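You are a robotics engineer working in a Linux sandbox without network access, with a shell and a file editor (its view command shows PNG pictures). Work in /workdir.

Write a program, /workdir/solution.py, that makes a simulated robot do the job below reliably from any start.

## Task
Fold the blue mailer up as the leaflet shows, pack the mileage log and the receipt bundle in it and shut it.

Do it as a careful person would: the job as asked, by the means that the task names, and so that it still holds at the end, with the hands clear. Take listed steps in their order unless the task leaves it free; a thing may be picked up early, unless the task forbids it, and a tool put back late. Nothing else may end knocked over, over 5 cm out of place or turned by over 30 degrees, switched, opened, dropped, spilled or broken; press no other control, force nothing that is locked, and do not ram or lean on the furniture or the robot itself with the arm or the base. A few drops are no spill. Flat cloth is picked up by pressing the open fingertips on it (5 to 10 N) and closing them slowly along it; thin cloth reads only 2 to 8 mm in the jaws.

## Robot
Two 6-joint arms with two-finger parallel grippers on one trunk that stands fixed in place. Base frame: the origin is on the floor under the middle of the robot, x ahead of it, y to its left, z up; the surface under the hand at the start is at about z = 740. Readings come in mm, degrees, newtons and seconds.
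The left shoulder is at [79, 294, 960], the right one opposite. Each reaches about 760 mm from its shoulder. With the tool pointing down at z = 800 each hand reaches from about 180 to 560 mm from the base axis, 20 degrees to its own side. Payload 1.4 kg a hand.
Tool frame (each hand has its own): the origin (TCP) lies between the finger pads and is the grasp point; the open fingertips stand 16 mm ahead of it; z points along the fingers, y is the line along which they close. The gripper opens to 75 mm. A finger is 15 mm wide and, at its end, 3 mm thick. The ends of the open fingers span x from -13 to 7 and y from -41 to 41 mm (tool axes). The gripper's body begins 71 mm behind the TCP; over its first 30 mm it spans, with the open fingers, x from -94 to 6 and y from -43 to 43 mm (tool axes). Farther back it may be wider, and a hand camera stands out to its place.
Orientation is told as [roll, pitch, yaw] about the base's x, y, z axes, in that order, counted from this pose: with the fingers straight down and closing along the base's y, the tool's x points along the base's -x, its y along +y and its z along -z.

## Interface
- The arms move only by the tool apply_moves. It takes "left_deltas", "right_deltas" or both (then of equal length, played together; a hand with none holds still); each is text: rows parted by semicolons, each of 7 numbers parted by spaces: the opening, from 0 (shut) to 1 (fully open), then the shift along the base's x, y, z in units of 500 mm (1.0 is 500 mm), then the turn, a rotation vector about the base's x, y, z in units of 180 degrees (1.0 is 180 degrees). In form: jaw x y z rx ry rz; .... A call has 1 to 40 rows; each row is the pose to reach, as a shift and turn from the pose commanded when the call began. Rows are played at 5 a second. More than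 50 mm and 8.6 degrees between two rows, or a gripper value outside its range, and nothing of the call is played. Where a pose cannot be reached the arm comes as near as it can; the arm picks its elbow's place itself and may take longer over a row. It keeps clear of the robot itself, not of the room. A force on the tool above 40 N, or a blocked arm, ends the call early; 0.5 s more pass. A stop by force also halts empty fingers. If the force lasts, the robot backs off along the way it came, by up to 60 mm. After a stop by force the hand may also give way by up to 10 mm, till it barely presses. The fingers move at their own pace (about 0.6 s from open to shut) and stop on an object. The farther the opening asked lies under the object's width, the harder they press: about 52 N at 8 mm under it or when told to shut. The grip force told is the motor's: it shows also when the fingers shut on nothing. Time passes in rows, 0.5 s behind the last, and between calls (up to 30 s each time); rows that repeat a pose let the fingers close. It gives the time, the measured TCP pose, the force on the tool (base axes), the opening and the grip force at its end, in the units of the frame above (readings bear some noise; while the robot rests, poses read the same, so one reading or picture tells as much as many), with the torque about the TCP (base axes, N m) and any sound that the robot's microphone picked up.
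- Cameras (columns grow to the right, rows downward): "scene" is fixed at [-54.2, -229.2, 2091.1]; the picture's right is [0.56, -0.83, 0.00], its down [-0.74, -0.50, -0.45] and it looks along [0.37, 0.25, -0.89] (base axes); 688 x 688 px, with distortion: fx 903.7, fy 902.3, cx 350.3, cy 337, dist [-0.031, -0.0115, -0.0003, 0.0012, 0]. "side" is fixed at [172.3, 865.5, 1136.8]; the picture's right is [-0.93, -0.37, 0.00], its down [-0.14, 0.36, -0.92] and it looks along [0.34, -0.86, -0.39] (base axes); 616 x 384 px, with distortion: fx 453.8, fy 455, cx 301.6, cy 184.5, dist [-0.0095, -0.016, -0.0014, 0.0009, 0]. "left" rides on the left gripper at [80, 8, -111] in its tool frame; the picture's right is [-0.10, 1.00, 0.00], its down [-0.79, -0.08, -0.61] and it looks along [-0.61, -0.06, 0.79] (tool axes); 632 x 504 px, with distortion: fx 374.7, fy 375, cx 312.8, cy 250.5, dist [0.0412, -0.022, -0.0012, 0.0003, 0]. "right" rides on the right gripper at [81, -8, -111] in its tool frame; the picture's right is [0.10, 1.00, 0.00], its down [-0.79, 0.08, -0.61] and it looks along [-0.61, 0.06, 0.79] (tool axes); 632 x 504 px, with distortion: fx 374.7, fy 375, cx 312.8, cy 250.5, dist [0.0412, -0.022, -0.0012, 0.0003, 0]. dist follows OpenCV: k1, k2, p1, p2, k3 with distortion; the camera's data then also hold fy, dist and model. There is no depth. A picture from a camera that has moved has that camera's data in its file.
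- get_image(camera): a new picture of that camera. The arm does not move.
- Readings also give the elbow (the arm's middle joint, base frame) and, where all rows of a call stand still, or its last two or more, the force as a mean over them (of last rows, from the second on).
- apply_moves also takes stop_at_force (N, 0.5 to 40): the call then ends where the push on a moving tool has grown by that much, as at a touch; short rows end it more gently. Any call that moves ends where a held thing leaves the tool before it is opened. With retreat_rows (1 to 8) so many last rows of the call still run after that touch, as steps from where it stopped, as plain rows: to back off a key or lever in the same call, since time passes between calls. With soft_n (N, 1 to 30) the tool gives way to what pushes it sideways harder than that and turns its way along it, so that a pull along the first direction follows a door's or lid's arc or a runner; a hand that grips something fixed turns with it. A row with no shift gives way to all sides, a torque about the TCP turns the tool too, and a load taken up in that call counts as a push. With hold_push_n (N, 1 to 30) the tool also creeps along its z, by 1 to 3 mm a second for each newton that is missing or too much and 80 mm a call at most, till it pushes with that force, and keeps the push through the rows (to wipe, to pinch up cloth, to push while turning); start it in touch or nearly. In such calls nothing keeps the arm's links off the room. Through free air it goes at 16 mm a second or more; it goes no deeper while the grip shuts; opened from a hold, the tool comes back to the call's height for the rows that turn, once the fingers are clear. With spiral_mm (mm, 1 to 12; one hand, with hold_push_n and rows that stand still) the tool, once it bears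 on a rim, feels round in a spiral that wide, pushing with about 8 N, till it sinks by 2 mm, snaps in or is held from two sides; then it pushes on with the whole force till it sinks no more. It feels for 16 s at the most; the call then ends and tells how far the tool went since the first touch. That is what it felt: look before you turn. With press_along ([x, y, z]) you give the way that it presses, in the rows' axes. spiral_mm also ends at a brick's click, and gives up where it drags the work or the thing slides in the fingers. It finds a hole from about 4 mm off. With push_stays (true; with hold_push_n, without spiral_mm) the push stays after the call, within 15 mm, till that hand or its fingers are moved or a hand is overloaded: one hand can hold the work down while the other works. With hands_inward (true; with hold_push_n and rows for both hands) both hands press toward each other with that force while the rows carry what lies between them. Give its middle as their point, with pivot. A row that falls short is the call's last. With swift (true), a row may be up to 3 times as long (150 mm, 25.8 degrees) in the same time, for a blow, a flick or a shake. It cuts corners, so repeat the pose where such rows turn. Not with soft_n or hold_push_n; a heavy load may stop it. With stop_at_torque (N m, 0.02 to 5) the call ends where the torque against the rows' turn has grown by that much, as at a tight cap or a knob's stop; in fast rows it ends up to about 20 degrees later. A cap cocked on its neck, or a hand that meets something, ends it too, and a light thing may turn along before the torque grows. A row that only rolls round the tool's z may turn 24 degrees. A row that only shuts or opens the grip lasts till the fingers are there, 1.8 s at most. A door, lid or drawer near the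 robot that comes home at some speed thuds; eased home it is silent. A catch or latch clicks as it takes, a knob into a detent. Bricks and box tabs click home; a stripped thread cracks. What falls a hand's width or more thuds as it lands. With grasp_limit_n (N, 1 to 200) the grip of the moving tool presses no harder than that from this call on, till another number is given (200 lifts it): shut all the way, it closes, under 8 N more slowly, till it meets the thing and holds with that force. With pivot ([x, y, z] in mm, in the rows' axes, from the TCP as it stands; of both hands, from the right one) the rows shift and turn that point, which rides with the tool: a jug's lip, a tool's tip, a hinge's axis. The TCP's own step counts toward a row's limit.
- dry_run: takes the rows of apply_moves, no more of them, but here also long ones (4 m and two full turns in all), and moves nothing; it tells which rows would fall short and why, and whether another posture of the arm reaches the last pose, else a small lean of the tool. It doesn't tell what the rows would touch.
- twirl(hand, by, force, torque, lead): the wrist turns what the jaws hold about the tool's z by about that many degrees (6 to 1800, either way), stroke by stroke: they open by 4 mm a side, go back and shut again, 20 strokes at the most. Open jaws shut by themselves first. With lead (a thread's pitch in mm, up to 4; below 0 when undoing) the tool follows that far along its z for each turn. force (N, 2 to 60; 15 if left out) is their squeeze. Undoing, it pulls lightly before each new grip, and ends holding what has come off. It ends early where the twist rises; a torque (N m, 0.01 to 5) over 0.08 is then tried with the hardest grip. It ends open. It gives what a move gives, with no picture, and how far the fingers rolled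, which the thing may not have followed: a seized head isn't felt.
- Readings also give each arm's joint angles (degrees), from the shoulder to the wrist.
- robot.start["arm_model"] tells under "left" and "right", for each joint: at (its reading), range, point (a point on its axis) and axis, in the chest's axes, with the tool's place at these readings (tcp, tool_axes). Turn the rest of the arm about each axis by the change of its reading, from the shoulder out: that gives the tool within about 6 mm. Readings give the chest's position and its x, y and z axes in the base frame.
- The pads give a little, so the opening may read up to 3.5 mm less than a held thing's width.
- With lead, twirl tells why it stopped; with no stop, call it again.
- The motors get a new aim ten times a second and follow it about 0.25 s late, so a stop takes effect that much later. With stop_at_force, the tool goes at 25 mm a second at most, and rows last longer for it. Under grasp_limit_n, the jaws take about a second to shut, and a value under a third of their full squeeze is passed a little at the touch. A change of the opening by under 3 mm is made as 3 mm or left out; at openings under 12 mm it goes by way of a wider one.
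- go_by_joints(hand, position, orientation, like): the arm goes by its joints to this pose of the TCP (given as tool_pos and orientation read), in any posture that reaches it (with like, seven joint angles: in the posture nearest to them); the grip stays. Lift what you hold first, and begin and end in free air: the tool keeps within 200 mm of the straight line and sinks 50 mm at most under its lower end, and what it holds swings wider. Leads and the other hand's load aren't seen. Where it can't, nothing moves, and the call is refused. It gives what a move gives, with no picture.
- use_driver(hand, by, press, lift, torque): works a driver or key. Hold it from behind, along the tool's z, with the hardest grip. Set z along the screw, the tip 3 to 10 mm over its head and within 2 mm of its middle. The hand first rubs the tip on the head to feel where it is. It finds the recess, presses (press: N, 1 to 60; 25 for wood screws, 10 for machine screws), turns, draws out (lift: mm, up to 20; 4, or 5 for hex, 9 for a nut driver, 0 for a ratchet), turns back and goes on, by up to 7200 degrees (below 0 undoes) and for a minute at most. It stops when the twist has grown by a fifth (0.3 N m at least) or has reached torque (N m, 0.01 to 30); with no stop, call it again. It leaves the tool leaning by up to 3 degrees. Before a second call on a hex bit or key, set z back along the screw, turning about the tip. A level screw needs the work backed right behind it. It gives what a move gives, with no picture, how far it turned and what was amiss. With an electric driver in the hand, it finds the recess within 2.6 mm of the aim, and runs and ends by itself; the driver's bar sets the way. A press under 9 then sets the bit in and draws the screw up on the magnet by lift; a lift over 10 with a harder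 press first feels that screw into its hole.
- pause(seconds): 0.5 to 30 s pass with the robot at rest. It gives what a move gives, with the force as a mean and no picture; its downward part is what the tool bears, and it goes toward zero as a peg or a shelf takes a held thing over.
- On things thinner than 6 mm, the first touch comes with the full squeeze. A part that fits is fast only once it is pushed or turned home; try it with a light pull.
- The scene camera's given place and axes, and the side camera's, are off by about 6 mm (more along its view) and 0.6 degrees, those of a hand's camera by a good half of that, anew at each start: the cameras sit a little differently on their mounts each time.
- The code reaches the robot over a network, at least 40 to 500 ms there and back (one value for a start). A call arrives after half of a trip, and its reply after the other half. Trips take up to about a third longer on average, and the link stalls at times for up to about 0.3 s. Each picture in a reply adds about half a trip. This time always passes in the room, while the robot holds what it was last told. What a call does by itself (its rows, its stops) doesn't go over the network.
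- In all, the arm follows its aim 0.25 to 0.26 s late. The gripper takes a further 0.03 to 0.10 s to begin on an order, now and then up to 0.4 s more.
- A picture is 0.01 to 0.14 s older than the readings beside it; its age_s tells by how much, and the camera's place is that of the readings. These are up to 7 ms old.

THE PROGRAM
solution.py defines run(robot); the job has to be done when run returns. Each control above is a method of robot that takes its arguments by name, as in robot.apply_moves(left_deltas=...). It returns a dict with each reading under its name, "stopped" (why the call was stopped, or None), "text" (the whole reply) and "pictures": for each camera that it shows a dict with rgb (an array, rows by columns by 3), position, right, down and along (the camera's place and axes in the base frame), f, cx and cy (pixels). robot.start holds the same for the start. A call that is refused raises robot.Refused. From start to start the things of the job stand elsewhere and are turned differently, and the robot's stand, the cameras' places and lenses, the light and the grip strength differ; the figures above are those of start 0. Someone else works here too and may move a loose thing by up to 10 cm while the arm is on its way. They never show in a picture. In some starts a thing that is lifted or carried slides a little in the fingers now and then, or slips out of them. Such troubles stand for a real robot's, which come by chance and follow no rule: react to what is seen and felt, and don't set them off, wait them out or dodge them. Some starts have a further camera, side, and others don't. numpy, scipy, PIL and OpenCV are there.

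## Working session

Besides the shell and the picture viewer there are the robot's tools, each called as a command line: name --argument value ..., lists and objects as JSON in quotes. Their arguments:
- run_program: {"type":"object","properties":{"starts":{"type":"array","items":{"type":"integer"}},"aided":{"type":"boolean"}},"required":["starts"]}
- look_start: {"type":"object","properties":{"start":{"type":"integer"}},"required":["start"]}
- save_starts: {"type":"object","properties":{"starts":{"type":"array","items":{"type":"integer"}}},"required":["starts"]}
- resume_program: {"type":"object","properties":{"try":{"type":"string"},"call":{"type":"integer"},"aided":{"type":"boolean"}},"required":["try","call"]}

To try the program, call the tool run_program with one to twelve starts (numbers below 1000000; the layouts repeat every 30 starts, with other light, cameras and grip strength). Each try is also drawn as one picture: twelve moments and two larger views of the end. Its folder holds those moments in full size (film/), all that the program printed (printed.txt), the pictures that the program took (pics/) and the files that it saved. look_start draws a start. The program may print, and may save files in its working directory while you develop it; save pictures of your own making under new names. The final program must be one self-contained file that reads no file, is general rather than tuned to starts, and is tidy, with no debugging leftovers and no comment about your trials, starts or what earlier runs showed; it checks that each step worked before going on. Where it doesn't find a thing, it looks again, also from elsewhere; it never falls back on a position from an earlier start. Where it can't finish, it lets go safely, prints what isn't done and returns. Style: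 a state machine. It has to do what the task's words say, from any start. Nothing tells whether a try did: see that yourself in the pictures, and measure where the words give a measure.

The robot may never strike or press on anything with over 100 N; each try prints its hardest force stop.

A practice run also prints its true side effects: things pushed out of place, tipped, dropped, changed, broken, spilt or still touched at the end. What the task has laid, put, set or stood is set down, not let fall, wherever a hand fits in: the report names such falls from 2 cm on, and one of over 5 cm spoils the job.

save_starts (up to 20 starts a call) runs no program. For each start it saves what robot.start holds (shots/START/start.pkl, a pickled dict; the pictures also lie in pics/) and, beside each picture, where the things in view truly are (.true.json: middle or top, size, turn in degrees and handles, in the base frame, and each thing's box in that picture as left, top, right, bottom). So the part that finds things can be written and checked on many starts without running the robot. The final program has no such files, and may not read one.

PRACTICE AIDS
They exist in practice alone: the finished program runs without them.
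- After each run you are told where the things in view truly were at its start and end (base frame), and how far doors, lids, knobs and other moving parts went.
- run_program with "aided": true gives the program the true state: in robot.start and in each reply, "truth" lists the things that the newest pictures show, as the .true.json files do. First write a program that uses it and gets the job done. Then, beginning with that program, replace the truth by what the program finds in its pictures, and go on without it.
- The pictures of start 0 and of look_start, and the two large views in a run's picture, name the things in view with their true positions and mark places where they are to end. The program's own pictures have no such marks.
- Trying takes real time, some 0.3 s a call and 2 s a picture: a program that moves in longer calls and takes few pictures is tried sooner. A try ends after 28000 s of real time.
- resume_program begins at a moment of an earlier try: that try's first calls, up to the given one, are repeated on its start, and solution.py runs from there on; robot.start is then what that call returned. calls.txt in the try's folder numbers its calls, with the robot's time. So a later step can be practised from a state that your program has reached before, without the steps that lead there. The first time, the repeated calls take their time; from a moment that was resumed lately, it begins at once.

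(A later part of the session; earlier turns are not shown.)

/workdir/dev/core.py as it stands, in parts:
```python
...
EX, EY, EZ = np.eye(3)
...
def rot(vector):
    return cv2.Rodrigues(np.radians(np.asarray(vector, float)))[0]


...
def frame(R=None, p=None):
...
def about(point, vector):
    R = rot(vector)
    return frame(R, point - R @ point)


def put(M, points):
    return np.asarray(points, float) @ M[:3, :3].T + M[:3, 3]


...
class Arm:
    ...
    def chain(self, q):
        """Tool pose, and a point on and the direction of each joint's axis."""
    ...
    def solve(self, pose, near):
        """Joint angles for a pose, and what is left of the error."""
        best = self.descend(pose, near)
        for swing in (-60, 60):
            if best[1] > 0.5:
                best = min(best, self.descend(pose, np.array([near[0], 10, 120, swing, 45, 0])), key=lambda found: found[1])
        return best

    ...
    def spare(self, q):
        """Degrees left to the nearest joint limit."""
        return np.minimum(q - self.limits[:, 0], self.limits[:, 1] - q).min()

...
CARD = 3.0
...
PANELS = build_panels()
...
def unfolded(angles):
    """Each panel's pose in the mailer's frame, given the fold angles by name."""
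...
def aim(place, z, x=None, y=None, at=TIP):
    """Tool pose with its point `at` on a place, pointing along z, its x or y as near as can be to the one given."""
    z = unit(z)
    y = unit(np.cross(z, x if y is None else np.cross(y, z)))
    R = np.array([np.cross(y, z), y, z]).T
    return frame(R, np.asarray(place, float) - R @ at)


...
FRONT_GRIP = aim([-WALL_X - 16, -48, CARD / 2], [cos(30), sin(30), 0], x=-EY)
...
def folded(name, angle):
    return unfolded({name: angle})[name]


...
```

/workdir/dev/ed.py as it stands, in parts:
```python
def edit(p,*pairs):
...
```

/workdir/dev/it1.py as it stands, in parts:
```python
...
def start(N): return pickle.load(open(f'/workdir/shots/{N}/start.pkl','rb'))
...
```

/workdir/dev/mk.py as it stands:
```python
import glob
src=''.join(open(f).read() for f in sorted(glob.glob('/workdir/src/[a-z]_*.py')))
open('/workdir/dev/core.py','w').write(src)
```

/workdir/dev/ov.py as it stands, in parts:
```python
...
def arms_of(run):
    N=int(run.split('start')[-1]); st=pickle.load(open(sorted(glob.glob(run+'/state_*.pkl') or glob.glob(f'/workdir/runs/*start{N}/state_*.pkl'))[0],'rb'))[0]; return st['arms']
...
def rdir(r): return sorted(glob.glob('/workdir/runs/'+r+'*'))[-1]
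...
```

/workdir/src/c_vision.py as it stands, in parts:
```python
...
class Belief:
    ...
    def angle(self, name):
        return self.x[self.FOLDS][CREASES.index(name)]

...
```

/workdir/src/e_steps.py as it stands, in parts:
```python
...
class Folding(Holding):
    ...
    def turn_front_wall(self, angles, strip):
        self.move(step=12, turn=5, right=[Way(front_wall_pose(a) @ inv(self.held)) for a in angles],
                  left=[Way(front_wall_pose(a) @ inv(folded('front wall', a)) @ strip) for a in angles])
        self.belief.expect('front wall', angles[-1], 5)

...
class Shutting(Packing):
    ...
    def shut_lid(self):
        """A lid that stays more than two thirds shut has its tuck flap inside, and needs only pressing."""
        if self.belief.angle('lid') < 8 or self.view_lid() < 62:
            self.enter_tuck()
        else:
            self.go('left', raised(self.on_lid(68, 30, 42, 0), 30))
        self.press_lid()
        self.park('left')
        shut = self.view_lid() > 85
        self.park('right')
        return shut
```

```bash
cd /workdir; sed -i 's/shut = self.view_lid() > 85/shut = self.view_lid() > 82/' src/e_steps.py; ls runs/142_start48 | grep -v '^snap\|^state'; grep -rl "leant" runs/*/ 2>/dev/null | head; awk '/def front_wall_pose/,/def fold_ears/' src/e_steps.py; sed -n 55,175p src/d_rig.py
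```

```text
calls.txt
film
film.png
log.txt
pics
printed.txt
solution.py
runs/091_start21/log.txt
runs/122_start40/log.txt
runs/142_start48/log.txt
runs/142_start54/log.txt
def front_wall_pose(angle):
    """Where the front wall is held while the base is turned up against it by this angle."""
    s = angle / 135
    return frame(rot(EZ * (44 + 22 * s)) @ rot(EY * (30 - 8 * s)) @ rot(EX * (33 + 16 * s)), [425, 40, 975])


class Folding(Holding):
    """A crease springs back by two fifths, so each is folded well past its place. The steps return whether they worked."""

    def present(self, pose):
        self.park('left')
        self.carry(pose, step=15, turn=4)
        self.belief.loosen(Belief.PLACE, [3, 3, 3, 2, 2, 2])

    def round_back_crease(self, place, angle, gap=0):
        """One fingertip folds the back wall while the other comes to lie under the base, till the jaws squeeze both."""
        along, inward = fold_axes('back wall', angle)
        slope = np.interp(angle, [0, 110], [47, 12])
        upper = [WALL_X, 20, CARD / 2] + 44 * along - (CARD / 2 + gap) * inward
        width = (upper[2] + np.interp(angle, [0, 90, 125, 138], [25, 14, 10, 0])) / cos(slope)
        push = place[:3, :3] @ inward * np.interp(angle, [0, 15, 130, 145], [0, 6, 6, 3]) * (gap == 0)
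        pose = place @ aim(upper, [-cos(slope), 0, sin(slope)], x=-EY, at=pad(1, width))
        return (Way(pose, width, [(push, pad(1, width))]),
                self.goal['right']._replace(loads=[(-push, put(self.held, upper))]))

    def turn_back_wall(self, place, angles, gap=0):
        """Returns the place to aim at next, which makes up for how far the arms gave way."""
        left, right = zip(*[self.round_back_crease(place, angle, gap) for angle in angles])
        self.move(left=left, right=right, step=12, turn=6, hold=1)
        lag = put(self.belief.mailer() @ inv(place) @ left[-1].pose, TIP) - put(self.tool('left'), TIP)
        return frame(p=0.7 * lag) @ place

    def fold_back_wall(self):
        self.present(ALOFT)
        self.look('scene')
        self.go('left', drawn_back(self.round_back_crease(self.belief.mailer(), 0, 14)[0], 45))
        self.look('left')
        place = start = self.belief.mailer()
        self.turn_back_wall(place, (0,), 14)
        for angles in ((0, 15, 30), (45, 60), (75, 90), (105, 115), (130,), (138,), (148,)):
            place = self.turn_back_wall(place, angles)
            self.belief.expect('back wall', 0.6 * angles[-1], 8)
        for _ in range(2):
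            lever = WALL_X - self.tip_on_mailer('left', pad(1, self.width('left')))[0]
            self.grip('left', 2 + lever * 0.5)
        self.wait(SETTING_TIME)
        self.turn_back_wall(place, (140, 125), 1)
        self.turn_back_wall(start, (110, 95, 85), 8)
        self.belief.expect('back wall', 87, 6)
        for hand in HANDS:
            self.belief.expect(hand + ' back ear', -28, 8)
        self.move(left=[drawn_back(self.goal['left'], 70)])
        self.present(front_wall_pose(0))
        self.measure('scene', 'back wall', 75, 60, 45, 25, 5)
        return self.belief.angle('back wall') > 65

    def strip_way(self, hand, outer, place=None, y=133, width=0, slant=20):
        """A hand that pinches the side strip from its end."""
        s, place = SIDE[hand], self.belief.mailer() if place is None else place
        grip = aim([-16, s * y, CARD / 2], [sin(slant), -s * cos(slant), 0], x=-EX)
        return Way(place @ folded(hand + ' outer wall', outer) @ grip, width)

    def turn_front_wall(self, angles, strip):
        self.move(step=12, turn=5, right=[Way(front_wall_pose(a) @ inv(self.held)) for a in angles],
                  left=[Way(front_wall_pose(a) @ inv(folded('front wall', a)) @ strip) for a in angles])
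        self.belief.expect('front wall', angles[-1], 5)

    def fold_front_wall(self):
        """The left hand takes the blank by its strip, the right one moves to the front wall, and they fold it between them."""
        self.present(front_wall_pose(0))
        self.look('scene')
        self.go('left', self.strip_way('left', 0, y=230, width=50, slant=0))
        self.look('left')
        self.move(step=10, hold=1, left=[self.strip_way('left', 0, y=y, width=width, slant=0) for y, width in ((185, 50), (135, 26))])
        self.pinch('left')
        self.hold = None
        self.carry_with('left')
        self.grip('right', 16)
        self.move(step=8, hold=1, right=[Way(self.belief.mailer() @ folded('front wall', self.belief.angle('front wall')) @ FRONT_GRIP)])
        self.pinch('right')
        self.carry_with('right', 'front wall')
        strip = inv(self.belief.mailer()) @ self.goal['left'].pose
        self.turn_front_wall((10, 30, 50, 70, 90, 106), strip)
        self.wait(SETTING_TIME)
        self.turn_front_wall((80, 56), strip)
        self.belief.expect('back wall', 78, 6)
        self.grip('left', 30)
        self.move(step=15, left=[drawn_back(self.goal['left'], 90)])
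        self.park('left')
        self.belief.loosen(Belief.PLACE, [3, 3, 3, 2, 2, 2])
        self.measure('scene', 'front wall', 45, 30, 10)
        return self.belief.angle('front wall') > 35

    def ear_way(self, hand, wall, angle, gap=0):
        leans, (up, out), _ = EAR_PUSHES[hand, wall]
        spot = [up + math.copysign(WALL_X, up), SIDE[hand] * (EAR_Y + out)]
        return self.against(f'{hand} {wall} ear', angle, spot, lean(*blend(leans, angle)), gap)

    def fold_ear(self, hand, wall):
        name = f'{hand} {wall} ear'
        self.go(hand, drawn_back(self.ear_way(hand, wall, self.belief.angle(name), 10), 35))
        self.look(hand)
        start = self.belief.angle(name)
        self.move(step=8, **{hand: [self.ear_way(hand, wall, start, 10)]
                             + [self.ear_way(hand, wall, a) for a in np.linspace(start, EAR_PUSHES[hand, wall][2], 11)]})
        self.wait(SETTING_TIME)
        self.move(step=8, **{hand: [self.ear_way(hand, wall, 120), raised(self.ear_way(hand, wall, 85), 5),
                                    raised(self.ear_way(hand, wall, 85), 50)]})
        self.belief.expect(name, 92, 5)
        self.look(hand, [(name, 70), (name, 45), (name, start), ('back wall', self.belief.angle('back wall') - 8)])

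    def fold_ears(self, hand):


def thrusting(way, force):
    return pressing(way, force * way.pose[:3, 2])


def grid(*ranges, step=20):
    axes = [np.linspace(a, b, 1 + math.ceil((b - a) / step)) for a, b in ranges]
    return np.stack(np.meshgrid(*axes), -1).reshape(-1, len(ranges))


TRUNK = np.vstack([grid((160, 160), (-440, 440), (790, 850)), grid((60, 160), (-440, 440), (850, 850))])


@functools.cache
def hand_planes(width):
    return [np.unique(ConvexHull(hull).equations.round(4), axis=0) for hull in hand_hulls(width)]


@functools.cache
def hand_points(width):
    return np.vstack([a + (b - a) * s for hull in hand_hulls(width) for a in hull for b in hull
                      for s in (0, 0.25, 0.5)]).round()[::2]


@functools.cache
def finger_points(width):
    return np.vstack([np.linspace(a, b, 50) for hull in hand_hulls(width)[:2] for a, b in itertools.combinations(hull, 2)])


def hand_gap(pose, width, points):
    """How far a hand stays from a cloud of points."""
    local = put(inv(pose), points)
    local = local[np.abs(local - [0, 0, -90]).max(1) < 190]
    return min((local @ planes[:, :3].T + planes[:, 3]).max(1).min(initial=90) for planes in hand_planes(round(width)))


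class Rig:
    """Moves the hands to true poses and keeps the belief up to date."""

    def __init__(self, robot):
        self.robot, self.reading = robot, robot.start
        chest = np.array(robot.start['chest position'], float).round()
        self.arms = {hand: Arm(robot.start['arm_model'][hand], chest) for hand in HANDS}
        self.belief = Belief(self.arms)
        self.holder = None  # the hand that grips the mailer
        self.hold = None  # the method that gave it its hold
        self.held = None  # where the mailer is in that hand, unless it stands on the table
        self.load = None  # what the right hand has picked up to pack
        self.room = np.zeros((0, 3))  # points of what stands behind the work
        self.clicks, self.clicks_before, self.put_in = 0, {}, set()
        self.told = {hand: Order(self.read_pose(hand), FULL_WIDTH, self.joints(hand)) for hand in HANDS}
        self.goal = {hand: Way(self.tool(hand), FULL_WIDTH) for hand in HANDS}
        self.astray = set(HANDS)  # hands whose commanded pose is only roughly known

    def listen(self, reply):
        self.clicks += sum(line.count('click') for line in reply['text'].splitlines() if line.startswith('heard'))
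        return reply

    def read_pose(self, hand):
        return frame(from_rpy(self.reading[hand + '_orientation']), self.reading[hand + '_tool_pos'])

    def joints(self, hand):
        return self.arms[hand].solve(self.read_pose(hand), np.array(self.reading[hand + '_joint angles'])[JOINTS])[0]

    def width(self, hand):
        return self.reading[hand + '_width']

    def tool(self, hand):
        return self.belief.tool(hand, self.joints(hand))

    def order_for(self, hand, way, last):
        """What to command so that the soft arm comes to lie as the way asks."""
        q, error = self.belief.joints_for(hand, way.pose, last.joints)
        if error > 2 or self.arms[hand].spare(q) < 1:
            raise Trouble(f'the {hand} hand cannot reach {way.pose[:3, 3].round()}')
        q = q + sum(self.arms[hand].give(q, force, at) for force, at in way.loads)
        return Order(self.arms[hand].forward(q), last.width if way.width is None else way.width, q)

    def halfway(self, hand, a, b):
        """Midway between two orders, turned the way round that the wrist allows."""
        q = (a.joints + b.joints) / 2
        return Order(frame(self.arms[hand].forward(q)[:3, :3], (a.pose[:3, 3] + b.pose[:3, 3]) / 2), (a.width + b.width) / 2, q)

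    def move(self, step=12, turn=5, hold=0, **paths):
        """Takes one hand or both through lists of ways, by at most `step` mm and `turn` degrees a row."""
        orders = [{hand: self.told[hand] for hand in paths}]
        for i in range(max(map(len, paths.values()))):
            last = orders[-1]
            order = {hand: self.order_for(hand, ways[min(i, len(ways) - 1)], last[hand]) for hand, ways in paths.items()}
            if max(np.abs(order[hand].joints - last[hand].joints).max() for hand in paths) > 90:
                orders.append({hand: self.halfway(hand, last[hand], order[hand]) for hand in paths})
            orders.append(order)
        for hand, ways in paths.items():
            self.goal[hand] = ways[-1]._replace(width=orders[-1][hand].width)
        rows = [row for a, b in zip(orders, orders[1:]) for row in rows_between(a, b, step, turn)] + orders[-1:] * hold
        hitches = 0
        while rows:
            played, why = self.play(rows[:40])
            rows = rows[played:]
            if why:
                hitches += 1
                trouble = self.trouble_with(why, paths, hitches)
                if trouble:
                    self.goal.update({hand: Way(self.tool(hand), self.told[hand].width) for hand in paths})
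                    raise trouble
                for hand in set(HANDS) - set(paths):
                    if self.goal[hand].loads:
                        self.move(**{hand: [self.goal[hand]]})
                rows = rows_between({hand: self.told[hand] for hand in paths}, rows[0], 12, 5) + rows[1:]

    def trouble_with(self, why, moving, hitches):
        """Nothing is amiss if card slid out of fingers that only push it, or if the resting hand felt a jolt."""
        named = re.search(r'\((\w+) hand\)', why)
        hand, slipped = named and named[1], 'left the tool' in why
        if slipped and self.load and hand == 'right':
            self.load = None
            return Trouble('the load slipped out of the fingers')
        if slipped and hand == self.holder:
            self.carry_with(None)
            return Lost('the mailer slipped out of the fingers')
```

```bash
cd /workdir; grep -h -B2 -A1 "leant" runs/091_start21/log.txt runs/122_start40/log.txt runs/142_start48/log.txt runs/142_start54/log.txt | cut -c1-220; grep -n "t=\? *1[5-7][0-9]\| 1[5-7][0-9]\.[0-9]" runs/142_start48/calls.txt | cut -c1-120 | head -20; ls runs/142_start48/film | head -40
```

```text
  look 16 scene 310/313 at [425.3  35.9 965.2] 44 tilt 44 bw=88 lbe=-37 rbe=-37 | TRUE box [428, 38, 967] 25 tilt 44 bw=87 lbe=-37 rbe=-37 
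  look 17 left 124/126 at [425.7  34.6 965.9] 44 tilt 44 bw=87 lbe=-36 rbe=-36 | TRUE box [428, 38, 967] 25 tilt 44 bw=87 lbe=-37 rbe=-37 
   >> 163.9 ['the right forearm leant on something, up to 9 N']
  look 18 scene 234/258 at [ 447.5   15.5 1011.6] 17 tilt 43 fw=60 bw=82 lbe=-36 rbe=-36 | TRUE box [450, 19, 1013] 33 tilt 43 fw=60 bw=83 l=-1 lfe=-1 lbe=-37 rbe=-37 
--
  look 16 scene 212/226 at [425.1  37.2 968.8] 44 tilt 44 bw=87 lbe=-28 rbe=-36 | TRUE box [419, 41, 972] 25 tilt 44 bw=87 lbe=-36 rbe=-36 | ERR lbe+8
  look 17 left 121/124 at [426.   38.2 969.8] 44 tilt 44 bw=87 lbe=-37 rbe=-36 | TRUE box [419, 41, 973] 25 tilt 44 bw=87 lbe=-36 rbe=-36 
   >> 170.9 ['the right forearm leant on something, up to 4 N']
  look 18 scene 166/169 at [ 439.7   20.2 1003.3] 23 tilt 38 fw=49 bw=86 lbe=-38 rbe=-35 | TRUE box [435, 25, 1008] 32 tilt 38 fw=50 bw=86 lbe=-36 rbe=-36 
--
  look 16 scene 309/314 at [424.2  38.6 968.4] 44 tilt 44 bw=87 lbe=-35 rbe=-36 | TRUE box [423, 42, 965] 26 tilt 44 bw=86 lbe=-36 rbe=-35 
  look 17 left 125/129 at [424.8  37.5 968. ] 44 tilt 44 bw=86 lbe=-35 rbe=-36 | TRUE box [423, 42, 966] 26 tilt 44 bw=86 lbe=-36 rbe=-35 
   >> 158.6 ['the right forearm leant on something, up to 5 N']
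   >> 164.2 ['the right forearm leant on something, up to 4 N']
   >> 167.1 ['the right forearm leant on something, up to 4 N']
  look 18 scene 261/282 at [ 446.    23.7 1003.5] 24 tilt 37 fw=50 bw=85 lbe=-35 rbe=-36 | TRUE box [444, 27, 1002] 33 tilt 38 fw=49 bw=85 lbe=-35 low=1 rbe=-35 
--
  look 16 scene 307/311 at [425.3  36.3 971.8] 44 tilt 44 bw=87 lbe=-36 rbe=-37 | TRUE box [420, 39, 973] 25 tilt 44 bw=86 lbe=-37 rbe=-36 
  look 17 left 127/129 at [424.9  36.5 972.8] 44 tilt 44 bw=87 lbe=-36 rbe=-37 | TRUE box [420, 39, 973] 25 tilt 44 bw=86 lbe=-37 rbe=-36 
   >> 162.1 ['the right forearm leant on something, up to 5 N']
   >> 167.7 ['the right forearm leant on something, up to 5 N']
   >> 170.5 ['the right forearm leant on something, up to 4 N']
  look 18 scene 202/205 at [ 443.4   23.  1002.4] 23 tilt 38 fw=49 bw=86 lbe=-36 rbe=-37 | TRUE box [439, 26, 1004] 33 tilt 38 fw=50 bw=85 lbe=-36 low=1 rbe=-36 
73:73 151.8 s apply_moves
74:74 153.4 s apply_moves
75:75 158.6 s apply_moves
76:76 164.2 s pause
77:77 167.1 s apply_moves
78:78 168.7 s apply_moves
79:79 170.7 s apply_moves
80:80 173.6 s apply_moves
81:81 173.6 s get_image
82:82 174.1 s get_image
00_0s.png
01_69s.png
02_139s.png
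03_285s.png
04_410s.png
05_473s.png
06_542s.png
07_620s.png
08_695s.png
09_703s.png
10_708s.png
11_746s.png
```

```bash
cd /workdir; cd dev; python3 mk.py; cat > exp.py <<'E'
from pr import *
import cv2
def run(robot):
    print({k:v for k,v in robot.start.items() if k not in('pictures','truth','text','arm_model')})
    for c in('scene','side','left','right'):
        try: cv2.imwrite(c+'.png',robot.get_image(camera=c)['pictures'][c]['rgb'][...,::-1])
        except robot.Refused: pass
E
```

```text
(no output)
```

resume_program --try "142_start48" --call 76 --aided true

```text
start 48: the program ran to its end; ended at 165 s after 4 calls; force stops 0; side effects: records box front is still touched; records box left side is still touched; records box left roll is still touched; records box left inner is still touched; records box flap is still touched; picture: runs/151_start48/film.png
truly, at the start (base frame, mm): blue mailer middle [243.0, 121.0, 741.0], turned -85.0 degrees; mileage log middle [384.0, -210.0, 752.0], turned 105.0 degrees; blue mailer inside top [247.0, 121.0, 743.0], turned -85.0 degrees; receipt bundle middle [483.0, -191.0, 752.0], turned 96.0 degrees; blue mailer back wall middle [317.0, 128.0, 741.0], turned to -0.0 degrees (shut 90.0, open 0.0); blue mailer lid middle [389.0, 134.0, 741.0], turned to -0.0 degrees (shut 90.0, open 0.0); blue mailer right back ear middle [324.0, 28.0, 741.0], turned to 0.0 degrees (shut 90.0, open 0.0); blue mailer right lid wing middle [397.0, 43.0, 741.0], turned to 0.0 degrees (shut 90.0, open 0.0); blue mailer left back ear middle [306.0, 227.0, 741.0], turned to 0.0 degrees (shut 90.0, open 0.0); blue mailer right outer wall middle [253.0, 10.0, 741.0], turned to -0.0 degrees (shut 90.0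, open 0.0); blue mailer left lid wing middle [380.0, 226.0, 741.0], turned to 0.0 degrees (shut 90.0, open 0.0); blue mailer left outer wall middle [233.0, 231.0, 741.0], turned to -0.0 degrees (shut 90.0, open 0.0); blue mailer front wall middle [170.0, 114.0, 741.0], turned to 0.0 degrees (shut 90.0, open 0.0); blue mailer right wall top middle [256.0, -21.0, 741.0], turned to -0.0 degrees (shut 90.0, open 0.0); blue mailer tuck flap middle [457.0, 141.0, 741.0], turned to -0.0 degrees (shut 90.0, open 0.0); blue mailer right front ear middle [180.0, 15.0, 741.0], turned to -0.0 degrees (shut 90.0, open 0.0)
truly, at the end (base frame, mm): blue mailer middle [443.0, -7.0, 1032.0], turned -51.0 degrees; mileage log middle [384.0, -210.0, 752.0], turned 105.0 degrees; blue mailer inside top [444.0, -9.0, 1035.0], turned -51.0 degrees; receipt bundle middle [483.0, -191.0, 752.0], turned 96.0 degrees; blue mailer left wall top middle [372.0, 75.0, 1123.0], turned to -0.6 degrees (shut 90.0, open 0.0); blue mailer left inner wall middle [357.0, 92.0, 1143.0], turned to 0.0 degrees (shut 90.0, open 0.0); blue mailer left outer wall middle [388.0, 58.0, 1103.0], turned to 2.9 degrees (shut 90.0, open 0.0); blue mailer right front ear middle [449.0, -76.0, 945.0], turned to 0.0 degrees (shut 90.0, open 0.0); blue mailer front wall middle [400.0, -18.0, 1009.0], turned to 99.1 degrees (shut 90.0, open 0.0); blue mailer left front ear middle [352.0, 43.0, 1072.0], turned to 0.1 degrees (shut 90.0, open 0.0); blue mailer right outer wall middle [497.0, -73.0, 961.0], turned to -0.3 degrees (shut 90.0, open 0.0); blue mailer left back ear middle [421.0, 17.0, 1144.0], turned to -35.4 degrees (shut 90.0, open 0.0); blue mailer back wall middle [459.0, -40.0, 1075.0], turned to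 84.9 degrees (shut 90.0, open 0.0); blue mailer right wall top middle [512.0, -91.0, 941.0], turned to -0.0 degrees (shut 90.0, open 0.0); blue mailer right back ear middle [514.0, -98.0, 1020.0], turned to -35.2 degrees (shut 90.0, open 0.0); blue mailer right lid wing middle [466.0, -151.0, 1040.0], turned to 0.0 degrees (shut 90.0, open 0.0)
truly, parts that move: blue mailer back wall turns from 90 (shut) to 0 (open) degrees: -0 at the start, -0.4 to 157.5 on the way, 84.9 at the end; blue mailer lid turns from 90 (shut) to 0 (open) degrees: -0 at the start, -0.3 to 0.5 on the way, -0.3 at the end; blue mailer right back ear turns from 90 (shut) to 0 (open) degrees: 0 at the start, -68 to 0 on the way, -35.2 at the end; blue mailer right lid wing turns from 90 (shut) to 0 (open) degrees: 0 at the start, 0 to 0 on the way, 0 at the end; blue mailer left back ear turns from 90 (shut) to 0 (open) degrees: 0 at the start, -68.1 to 0.1 on the way, -35.4 at the end; blue mailer right outer wall turns from 90 (shut) to 0 (open) degrees: -0 at the start, -0.3 to -0 on the way, -0.3 at the end; blue mailer left lid wing turns from 90 (shut) to 0 (open) degrees: 0 at the start, 0 to 0.1 on the way, 0.1 at the end; blue mailer left outer wall turns from 90 (shut) to 0 (open) degrees: -0 at the start, -2.4 to 2.9 on the way, 2.9 at the end
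```

```bash
cd /workdir; cat runs/151*/log.txt; python3 - <<'E'
import cv2,glob,numpy as np
d=glob.glob('/workdir/runs/151*')[0]
ims=[cv2.imread(f'{d}/{c}.png') for c in('scene','side','left','right')]
ims=[cv2.resize(i,(int(i.shape[1]*520/i.shape[0]),520)) for i in ims if i is not None]
rows=[np.hstack(ims[:2]),np.hstack(ims[2:])]; w=max(r.shape[1] for r in rows)
cv2.imwrite('/workdir/pics/v.png',np.vstack([np.pad(r,((0,0),(0,w-r.shape[1]),(0,0))) for r in rows]))
E
```

```text
{'stopped': None, 't': 164.2, 'left_tool_pos': [357.2, 86.5, 1113.8], 'left_orientation': [-23.8, -43.4, -17.4], 'left_ft_force': [0.5, 0.9, -0.7], 'left_mean force': [0.15, 1.0, -0.94], 'left_torque': [-0.42, 0.21, 0.4], 'left_width': 2.3, 'left_gripper_force': 54.2, 'left_joint angles': [27.3, -6.9, 0.0, 91.3, 49.7, 73.2, 7.5], 'left_elbow': [49.0, 304.8, 1222.0], 'right_tool_pos': [421.4, -54.5, 976.4], 'right_orientation': [-88.2, -50.3, 170.0], 'right_ft_force': [0.5, 1.2, -0.7], 'right_mean force': [-0.26, 2.37, -0.39], 'right_torque': [0.17, -0.12, -0.12], 'right_width': 2.3, 'right_gripper_force': 53.7, 'right_joint angles': [15.6, 15.4, 0.0, 139.9, -62.6, 24.2, -42.2], 'right_elbow': [147.0, -276.0, 1215.0], 'the right forearm leant on something, up to 4 N': '', 'chest position': [-0.0, 0.1, 960.0], 'chest axes': [[1.0, 0.0, 0.0], [0.0, 1.0, 0.0], [0.0, 0.0, 1.0]]}
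```

View /workdir/pics/v.png

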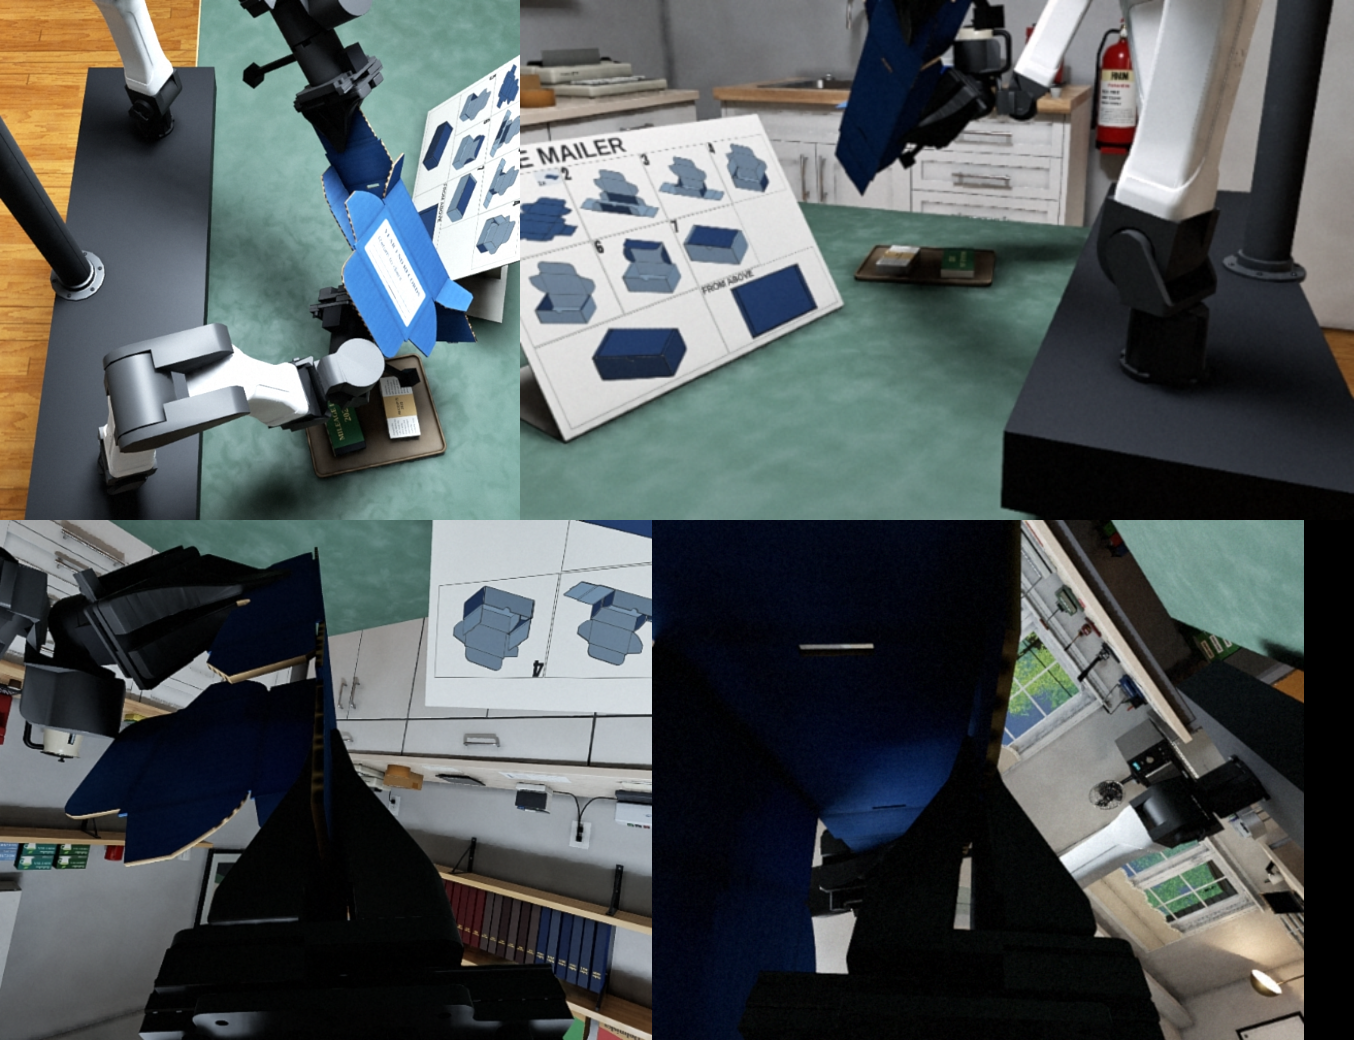

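```bash
cd /workdir/dev; sed -n 108,175p ../src/a_geom.py; cat > t8.py <<'E'
from ov import *
import core
arms=arms_of(rdir('142_start48')); A=arms['right']
def wrist(q):
    M=np.eye(4); out=[]
    for point,axis,turn in zip(A.points,A.axes,q-A.at):
        out.append((put(M,point),M[:3,:3]@axis)); M=M@about(point,axis*turn)
    return out
print([k for k in vars(A)])
E
python3 t8.py
```

```text
# ---------------------------------------------------------------- arm

JOINTS = [0, 1, 3, 4, 5, 6]
SERVO_STIFFNESS = np.array([80, 80, 80, 10, 10, 10.0])  # N m per radian
TIP = np.array([1.0, 0.0, 16.0])


class Arm:
    """Kinematics of one arm as its motors read it."""

    def __init__(self, model, chest):
        self.at = np.array(model['at'], float)[JOINTS]
        self.limits = np.array(model['range'], float)[JOINTS]
        self.points = np.array(model['point'], float)[JOINTS] + chest
        self.axes = unit(np.array(model['axis'], float)[JOINTS])
        self.tool = frame(squared_up(np.array(model['tool_axes'], float).T), np.array(model['tcp']) + chest)

    def chain(self, q):
        """Tool pose, and a point on and the direction of each joint's axis."""
        M, points, axes = np.eye(4), [], []
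        for point, axis, turn in zip(self.points, self.axes, q - self.at):
            points.append(put(M, point))
            axes.append(M[:3, :3] @ axis)
            M = M @ about(point, axis * turn)
        return M @ self.tool, np.array(points), np.array(axes)

    def forward(self, q):
        return self.chain(q)[0]

    def solve(self, pose, near):
        """Joint angles for a pose, and what is left of the error."""
        best = self.descend(pose, near)
        for swing in (-60, 60):
            if best[1] > 0.5:
                best = min(best, self.descend(pose, np.array([near[0], 10, 120, swing, 45, 0])), key=lambda found: found[1])
        return best

    def descend(self, pose, q):
        for _ in range(40):
            M, points, axes = self.chain(q)
            error = np.r_[pose[:3, 3] - M[:3, 3], 200 * np.radians(rotvec(pose[:3, :3] @ M[:3, :3].T))]
            if np.abs(error).max() < 0.03:
                break
            J = np.vstack([np.cross(axes, M[:3, 3] - points).T, 200 * axes.T])
            step = np.degrees(np.linalg.solve(J.T @ J + 25 * np.eye(6), J.T @ error))
            q = np.clip(q + step * min(1, 25 / np.abs(step).max()), *self.limits.T)
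        return q, norm(error)

    def spare(self, q):
        """Degrees left to the nearest joint limit."""
        return np.minimum(q - self.limits[:, 0], self.limits[:, 1] - q).min()

    def give(self, q, force, at):
        """How far the soft joints give way while the tool's point `at` pushes with a force."""
        M, points, axes = self.chain(q)
        return np.degrees(np.cross(axes, put(M, at) - points) @ force / 1000 / SERVO_STIFFNESS)

['at', 'limits', 'points', 'axes', 'tool']
```

```bash
cd /workdir/dev; cat > t8.py <<'E'
from ov import *
import core
arms=arms_of(rdir('142_start48')); A=arms['right']; L=arms['left']
q0=np.array([15.6, 15.4, 139.9, -62.6, 24.2, -42.2]); ql0=np.array([27.3, -6.9, 91.3, 49.7, 73.2, 7.5])
strip=aim([-16,135,CARD/2],[0,-1,0],x=-EX)
def ev(z,y,x,p=(425,40,975),a=106,bw=86):
    P=frame(rot(EZ*z)@rot(EY*y)@rot(EX*x),p)
    q,e=A.solve(P@FRONT_GRIP,q0); M=P@inv(folded('front wall',a)); ql,el=L.solve(M@strip,ql0)
    T,pts,axs=A.chain(q); poses=unfolded({'back wall':bw})
    cloud=np.vstack([put(M@poses[n],np.insert(np.linspace(PANELS[n].outline,np.roll(PANELS[n].outline,1,0),12).reshape(-1,2),2,1.5,1)) for n in('tuck flap','right lid wing','lid')])
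    w=T[:3,3]+T[:3,2]*((pts[4]-T[:3,3])@T[:3,2])
    ax=axs[4]*np.sign(axs[4][2]); d=cloud-w; h=d@ax; r=norm(d-h[:,None]*ax,axis=1) if False else np.linalg.norm(d-h[:,None]*ax,axis=1)
    g=np.hypot(np.maximum(r-33,0),np.maximum(abs(h-55)-45,0)); i=g.argmin()
    return f'gap {g[i]:.0f} (r {r[i]:.0f} h {h[i]:.0f}) q {q.round()} e {e:.0f} spare {A.spare(q):.0f} | left {ql.round()} e {el:.0f} spare {L.spare(ql):.0f}', put(inv(T),w), inv(M)[:3,:3]@ax, put(inv(M),w)
s=106/135; z,y,x=44+22*s,30-8*s,33+16*s
print(z,y,x,ev(z,y,x)); print(A.limits.T)
for dz,dy,dx in((10,0,0),(-10,0,0),(0,10,0),(0,-10,0),(0,0,10),(0,0,-10)): print(dz,dy,dx,ev(z+dz,y+dy,x+dx)[0])
for dp in np.vstack([np.eye(3),-np.eye(3)])*30: print(dp,ev(z,y,x,np.array([425,40,975])+dp)[0])
for a in(100,90,80): print(a,ev(z,y,x,a=a)[0])
E
python3 t8.py
```

```text
61.27407407407408 23.71851851851852 45.56296296296296 ('gap 0 (r 22 h 89) q [ 16.  16. 141. -64.  24. -43.] e 0 spare 22 | left [29. -8. 92. 49. 74.  1.] e 0 spare 39', array([-1.13686838e-13,  1.13686838e-13, -1.66298406e+02]), array([0.75272238, 0.63689349, 0.16666041]), array([   1.56439999, -138.28302321,  169.12014577]))
[[-148.  -88.    2.  -88.    2. -118.]
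 [ 173.  118.  175.   88.  178.  118.]]
10 0 0 gap 0 (r 24 h 88) q [ 13.  22. 130. -56.  11. -46.] e 0 spare 9 | left [36. -9. 93. 47. 86. 13.] e 0 spare 41
-10 0 0 gap 0 (r 21 h 89) q [ 21.  10. 150. -68.  39. -41.] e 0 spare 20 | left [ 23.  -4.  87.  54.  63. -11.] e 0 spare 34
0 10 0 gap 4 (r 37 h 83) q [ 17.   6. 131. -24.  27. -58.] e 0 spare 25 | left [19. -8. 95. 47. 60.  2.] e 0 spare 41
0 -10 0 gap 16 (r 42 h 113) q [ 15.  33. 143. -88.  25. -25.] e 82 spare 0 | left [39. -6. 89. 51. 88.  1.] e 0 spare 37
0 0 10 gap 0 (r 25 h 88) q [ 17.  18. 145. -77.  29. -28.] e 0 spare 11 | left [27.  9. 67. 68. 70. -3.] e 0 spare 20
0 0 -10 gap 7 (r 40 h 67) q [ 15.  13. 136. -45.  20. -61.] e 0 spare 18 | left [ 33. -21. 111.  33.  80.   6.] e 0 spare 55
[30.  0.  0.] gap 0 (r 22 h 89) q [ 14.  21. 134. -61.  23. -43.] e 0 spare 21 | left [26. -2. 86. 49. 72. -1.] e 0 spare 39
[ 0. 30.  0.] gap 0 (r 21 h 89) q [ 21.  18. 138. -64.  29. -42.] e 0 spare 24 | left [ 23. -10.  93.  51.  69.  -3.] e 0 spare 37
[ 0.  0. 30.] gap 0 (r 22 h 89) q [ 16.  10. 139. -56.  24. -43.] e 0 spare 22 | left [29. -5. 82. 56. 74.  1.] e 0 spare 32
[-30.  -0.  -0.] gap 0 (r 22 h 89) q [ 17.  11. 148. -66.  25. -42.] e 0 spare 22 | left [ 33. -13.  96.  49.  76.   4.] e 0 spare 39
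[ -0. -30.  -0.] gap 0 (r 22 h 88) q [ 10.  15. 142. -63.  19. -44.] e 0 spare 17 | left [34. -5. 89. 48. 77.  5.] e 0 spare 40
[ -0.  -0. -30.] gap 0 (r 22 h 89) q [ 16.  23. 142. -72.  24. -43.] e 0 spare 16 | left [ 29. -10. 100.  42.  74.   1.] e 0 spare 46
100 gap 0 (r 27 h 100) q [ 16.  16. 141. -64.  24. -43.] e 0 spare 22 | left [28. -8. 92. 49. 73.  6.] e 0 spare 39
90 gap 24 (r 46 h 120) q [ 16.  16. 141. -64.  24. -43.] e 0 spare 22 | left [25. -7. 93. 49. 71. 14.] e 0 spare 39
80 gap 57 (r 78 h 135) q [ 16.  16. 141. -64.  24. -43.] e 0 spare 22 | left [23. -8. 94. 48. 69. 23.] e 0 spare 40
```

```bash
cd /workdir/dev; python3 - <<'E'
exec(open('t8.py').read().split('s=106/135')[0])
s=106/135
for dz,dy,dx in((22,-8,16),(22,0,8),(22,4,2),(22,0,0),(22,4,8),(15,4,2),(22,8,0),(15,0,0)):
    print((dz,dy,dx))
    for a in(70,106):
        s=a/135; z,y,x=44+dz*s,30+dy*s,33+dx*s
        M=frame(rot(EZ*z)@rot(EY*y)@rot(EX*x),[425,40,975])@inv(folded('front wall',a)); P=unfolded({'back wall':86,'front wall':a})
        cl=np.vstack([put(M@P[n],np.insert(PANELS[n].outline,2,1.5,1)) for n in NAMES])
        print('   ',a,ev(z,y,x,a=a)[0],'leaflet gap %.0f'%(490+0.65*(cl[:,2]-740)-cl[:,0]).min(),'zmin %.0f'%cl[:,2].min())
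E
```

```text
(22, -8, 16)
    70 gap 85 (r 101 h 151) q [ 18.   9. 143. -52.  31. -51.] e 0 spare 29 | left [ 15. -10. 102.  42.  59.  26.] e 0 spare 46 leaflet gap 40 zmin 881
    106 gap 0 (r 22 h 89) q [ 16.  16. 141. -64.  24. -43.] e 0 spare 22 | left [29. -8. 92. 49. 74.  1.] e 0 spare 39 leaflet gap 59 zmin 869
(22, 0, 8)
    70 gap 79 (r 83 h 161) q [ 18.   4. 137. -31.  30. -62.] e 0 spare 28 | left [ 12. -15. 111.  34.  54.  30.] e 0 spare 52 leaflet gap 45 zmin 898
    106 gap 6 (r 39 h 66) q [ 16.   8. 131. -26.  23. -65.] e 0 spare 21 | left [ 24. -17. 106.  37.  68.   5.] e 0 spare 51 leaflet gap 69 zmin 895
(22, 4, 2)
    70 gap 77 (r 80 h 161) q [ 18.   3. 132. -19.  30. -69.] e 0 spare 28 | left [ 10. -18. 117.  28.  52.  32.] e 0 spare 50 leaflet gap 47 zmin 909
    106 gap 3 (r 36 h 63) q [ 16.   8. 124.  -6.  24. -78.] e 0 spare 22 | left [ 23. -23. 116.  29.  67.   9.] e 0 spare 59 leaflet gap 74 zmin 912
(22, 0, 0)
    70 gap 77 (r 80 h 161) q [ 18.   4. 134. -25.  29. -69.] e 0 spare 27 | left [ 12. -20. 119.  27.  55.  33.] e 0 spare 53 leaflet gap 47 zmin 909
    106 gap 3 (r 36 h 64) q [ 16.   9. 127. -14.  22. -77.] e 0 spare 20 | left [ 27. -25. 118.  27.  73.   9.] e 0 spare 57 leaflet gap 72 zmin 911
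(22, 4, 8)
    70 gap 78 (r 82 h 161) q [ 18.   3. 134. -24.  31. -64.] e 0 spare 29 | left [ 10. -14. 111.  34.  52.  30.] e 0 spare 50 leaflet gap 47 zmin 902
    106 gap 5 (r 38 h 65) q [ 16.   7. 128. -15.  25. -69.] e 0 spare 23 | left [ 21. -17. 107.  36.  64.   6.] e 0 spare 52 leaflet gap 73 zmin 901
(15, 4, 2)
    70 gap 78 (r 81 h 161) q [ 20.   1. 136. -24.  35. -65.] e 0 spare 33 | left [  8. -15. 114.  31.  48.  28.] e 0 spare 46 leaflet gap 57 zmin 909
    106 gap 5 (r 38 h 65) q [ 18.   3. 131. -16.  30. -70.] e 0 spare 28 | left [ 18. -20. 113.  31.  58.   3.] e 0 spare 56 leaflet gap 91 zmin 912
(22, 8, 0)
    70 gap 77 (r 79 h 161) q [ 19.   3. 129. -11.  31. -73.] e 0 spare 29 | left [  9. -19. 120.  25.  50.  34.] e 0 spare 48 leaflet gap 49 zmin 915
    106 gap 2 (r 35 h 64) q [ 17.   8. 118.   6.  26. -85.] e 0 spare 24 | left [ 20. -25. 119.  25.  64.  11.] e 0 spare 56 leaflet gap 77 zmin 921
(15, 0, 0)
    70 gap 78 (r 81 h 161) q [ 20.   2. 138. -29.  34. -65.] e 0 spare 32 | left [ 10. -17. 116.  29.  50.  28.] e 0 spare 48 leaflet gap 56 zmin 909
    106 gap 5 (r 38 h 65) q [ 18.   5. 134. -24.  29. -69.] e 0 spare 27 | left [ 22. -23. 116.  29.  63.   3.] e 0 spare 59 leaflet gap 88 zmin 911
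```

```bash
cd /workdir; grep -h '^\[fw\]' runs/142_*/log.txt runs/122_*/log.txt | grep -o 'fw=[0-9]* bw=[0-9]*' | tr '\n' ';'; echo; awk '/def hold_front_wall/,/def hold_left_wall/' src/e_steps.py
```

```text
fw=52 bw=78;fw=52 bw=79;fw=52 bw=80;fw=52 bw=81;fw=52 bw=79;fw=49 bw=85;fw=52 bw=79;fw=52 bw=81;fw=52 bw=80;fw=52 bw=77;fw=53 bw=82;fw=50 bw=85;fw=52 bw=80;fw=53 bw=79;fw=53 bw=81;fw=53 bw=80;fw=53 bw=80;fw=50 bw=86;fw=53 bw=79;fw=52 bw=80;fw=52 bw=80;fw=52 bw=78;fw=52 bw=78;
    def hold_front_wall(self):
        """The right hand holds the loose front wall upright, with the base on the table."""
        def way(width):
            return Way(self.belief.mailer() @ folded('front wall', self.belief.angle('front wall')) @ FRONT_GRIP, width)

        if not self.holder:
            self.go('right', drawn_back(way(40), 75))
            self.measure('right', 'front wall', 50, 65, 80)
            self.move(step=10, hold=1, right=[way(30)])
            self.pinch('right')
            self.carry_with('right', 'front wall')
            self.shift(EAR_PLACE['left'], 'front wall')
        else:
            self.move(step=15, turn=4, right=[self.held_at(frame(p=height * EZ) @ EAR_PLACE['left'], front)
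                                              for height, front in ((130, 56), (55, 56), (10, 78), (0, 90))])
        self.press_down()
        self.look('scene')

    def hold_left_wall(self):
```

```bash
cd /workdir/dev; python3 - <<'E'
from ed import edit
edit('e_steps.py',("        self.turn_front_wall((10, 30, 50, 70, 90, 106), strip)\n","        farthest = min(106, 186 - self.belief.angle('back wall'))  # beyond it the lid would meet the right wrist\n        self.turn_front_wall((10, 30, 50, 70, 90, farthest), strip)\n"))
E
python3 mk.py; python3 fake.py 2>&1 | tail -2; printf 'from dv import *\ndef run(robot):\n    Dev(robot).run()\n' > exp.py; cp -r ../src src_152
```

```text
                         ^^^^^^^^^^^^^^
AttributeError: 'NoneType' object has no attribute 'hidden'
```

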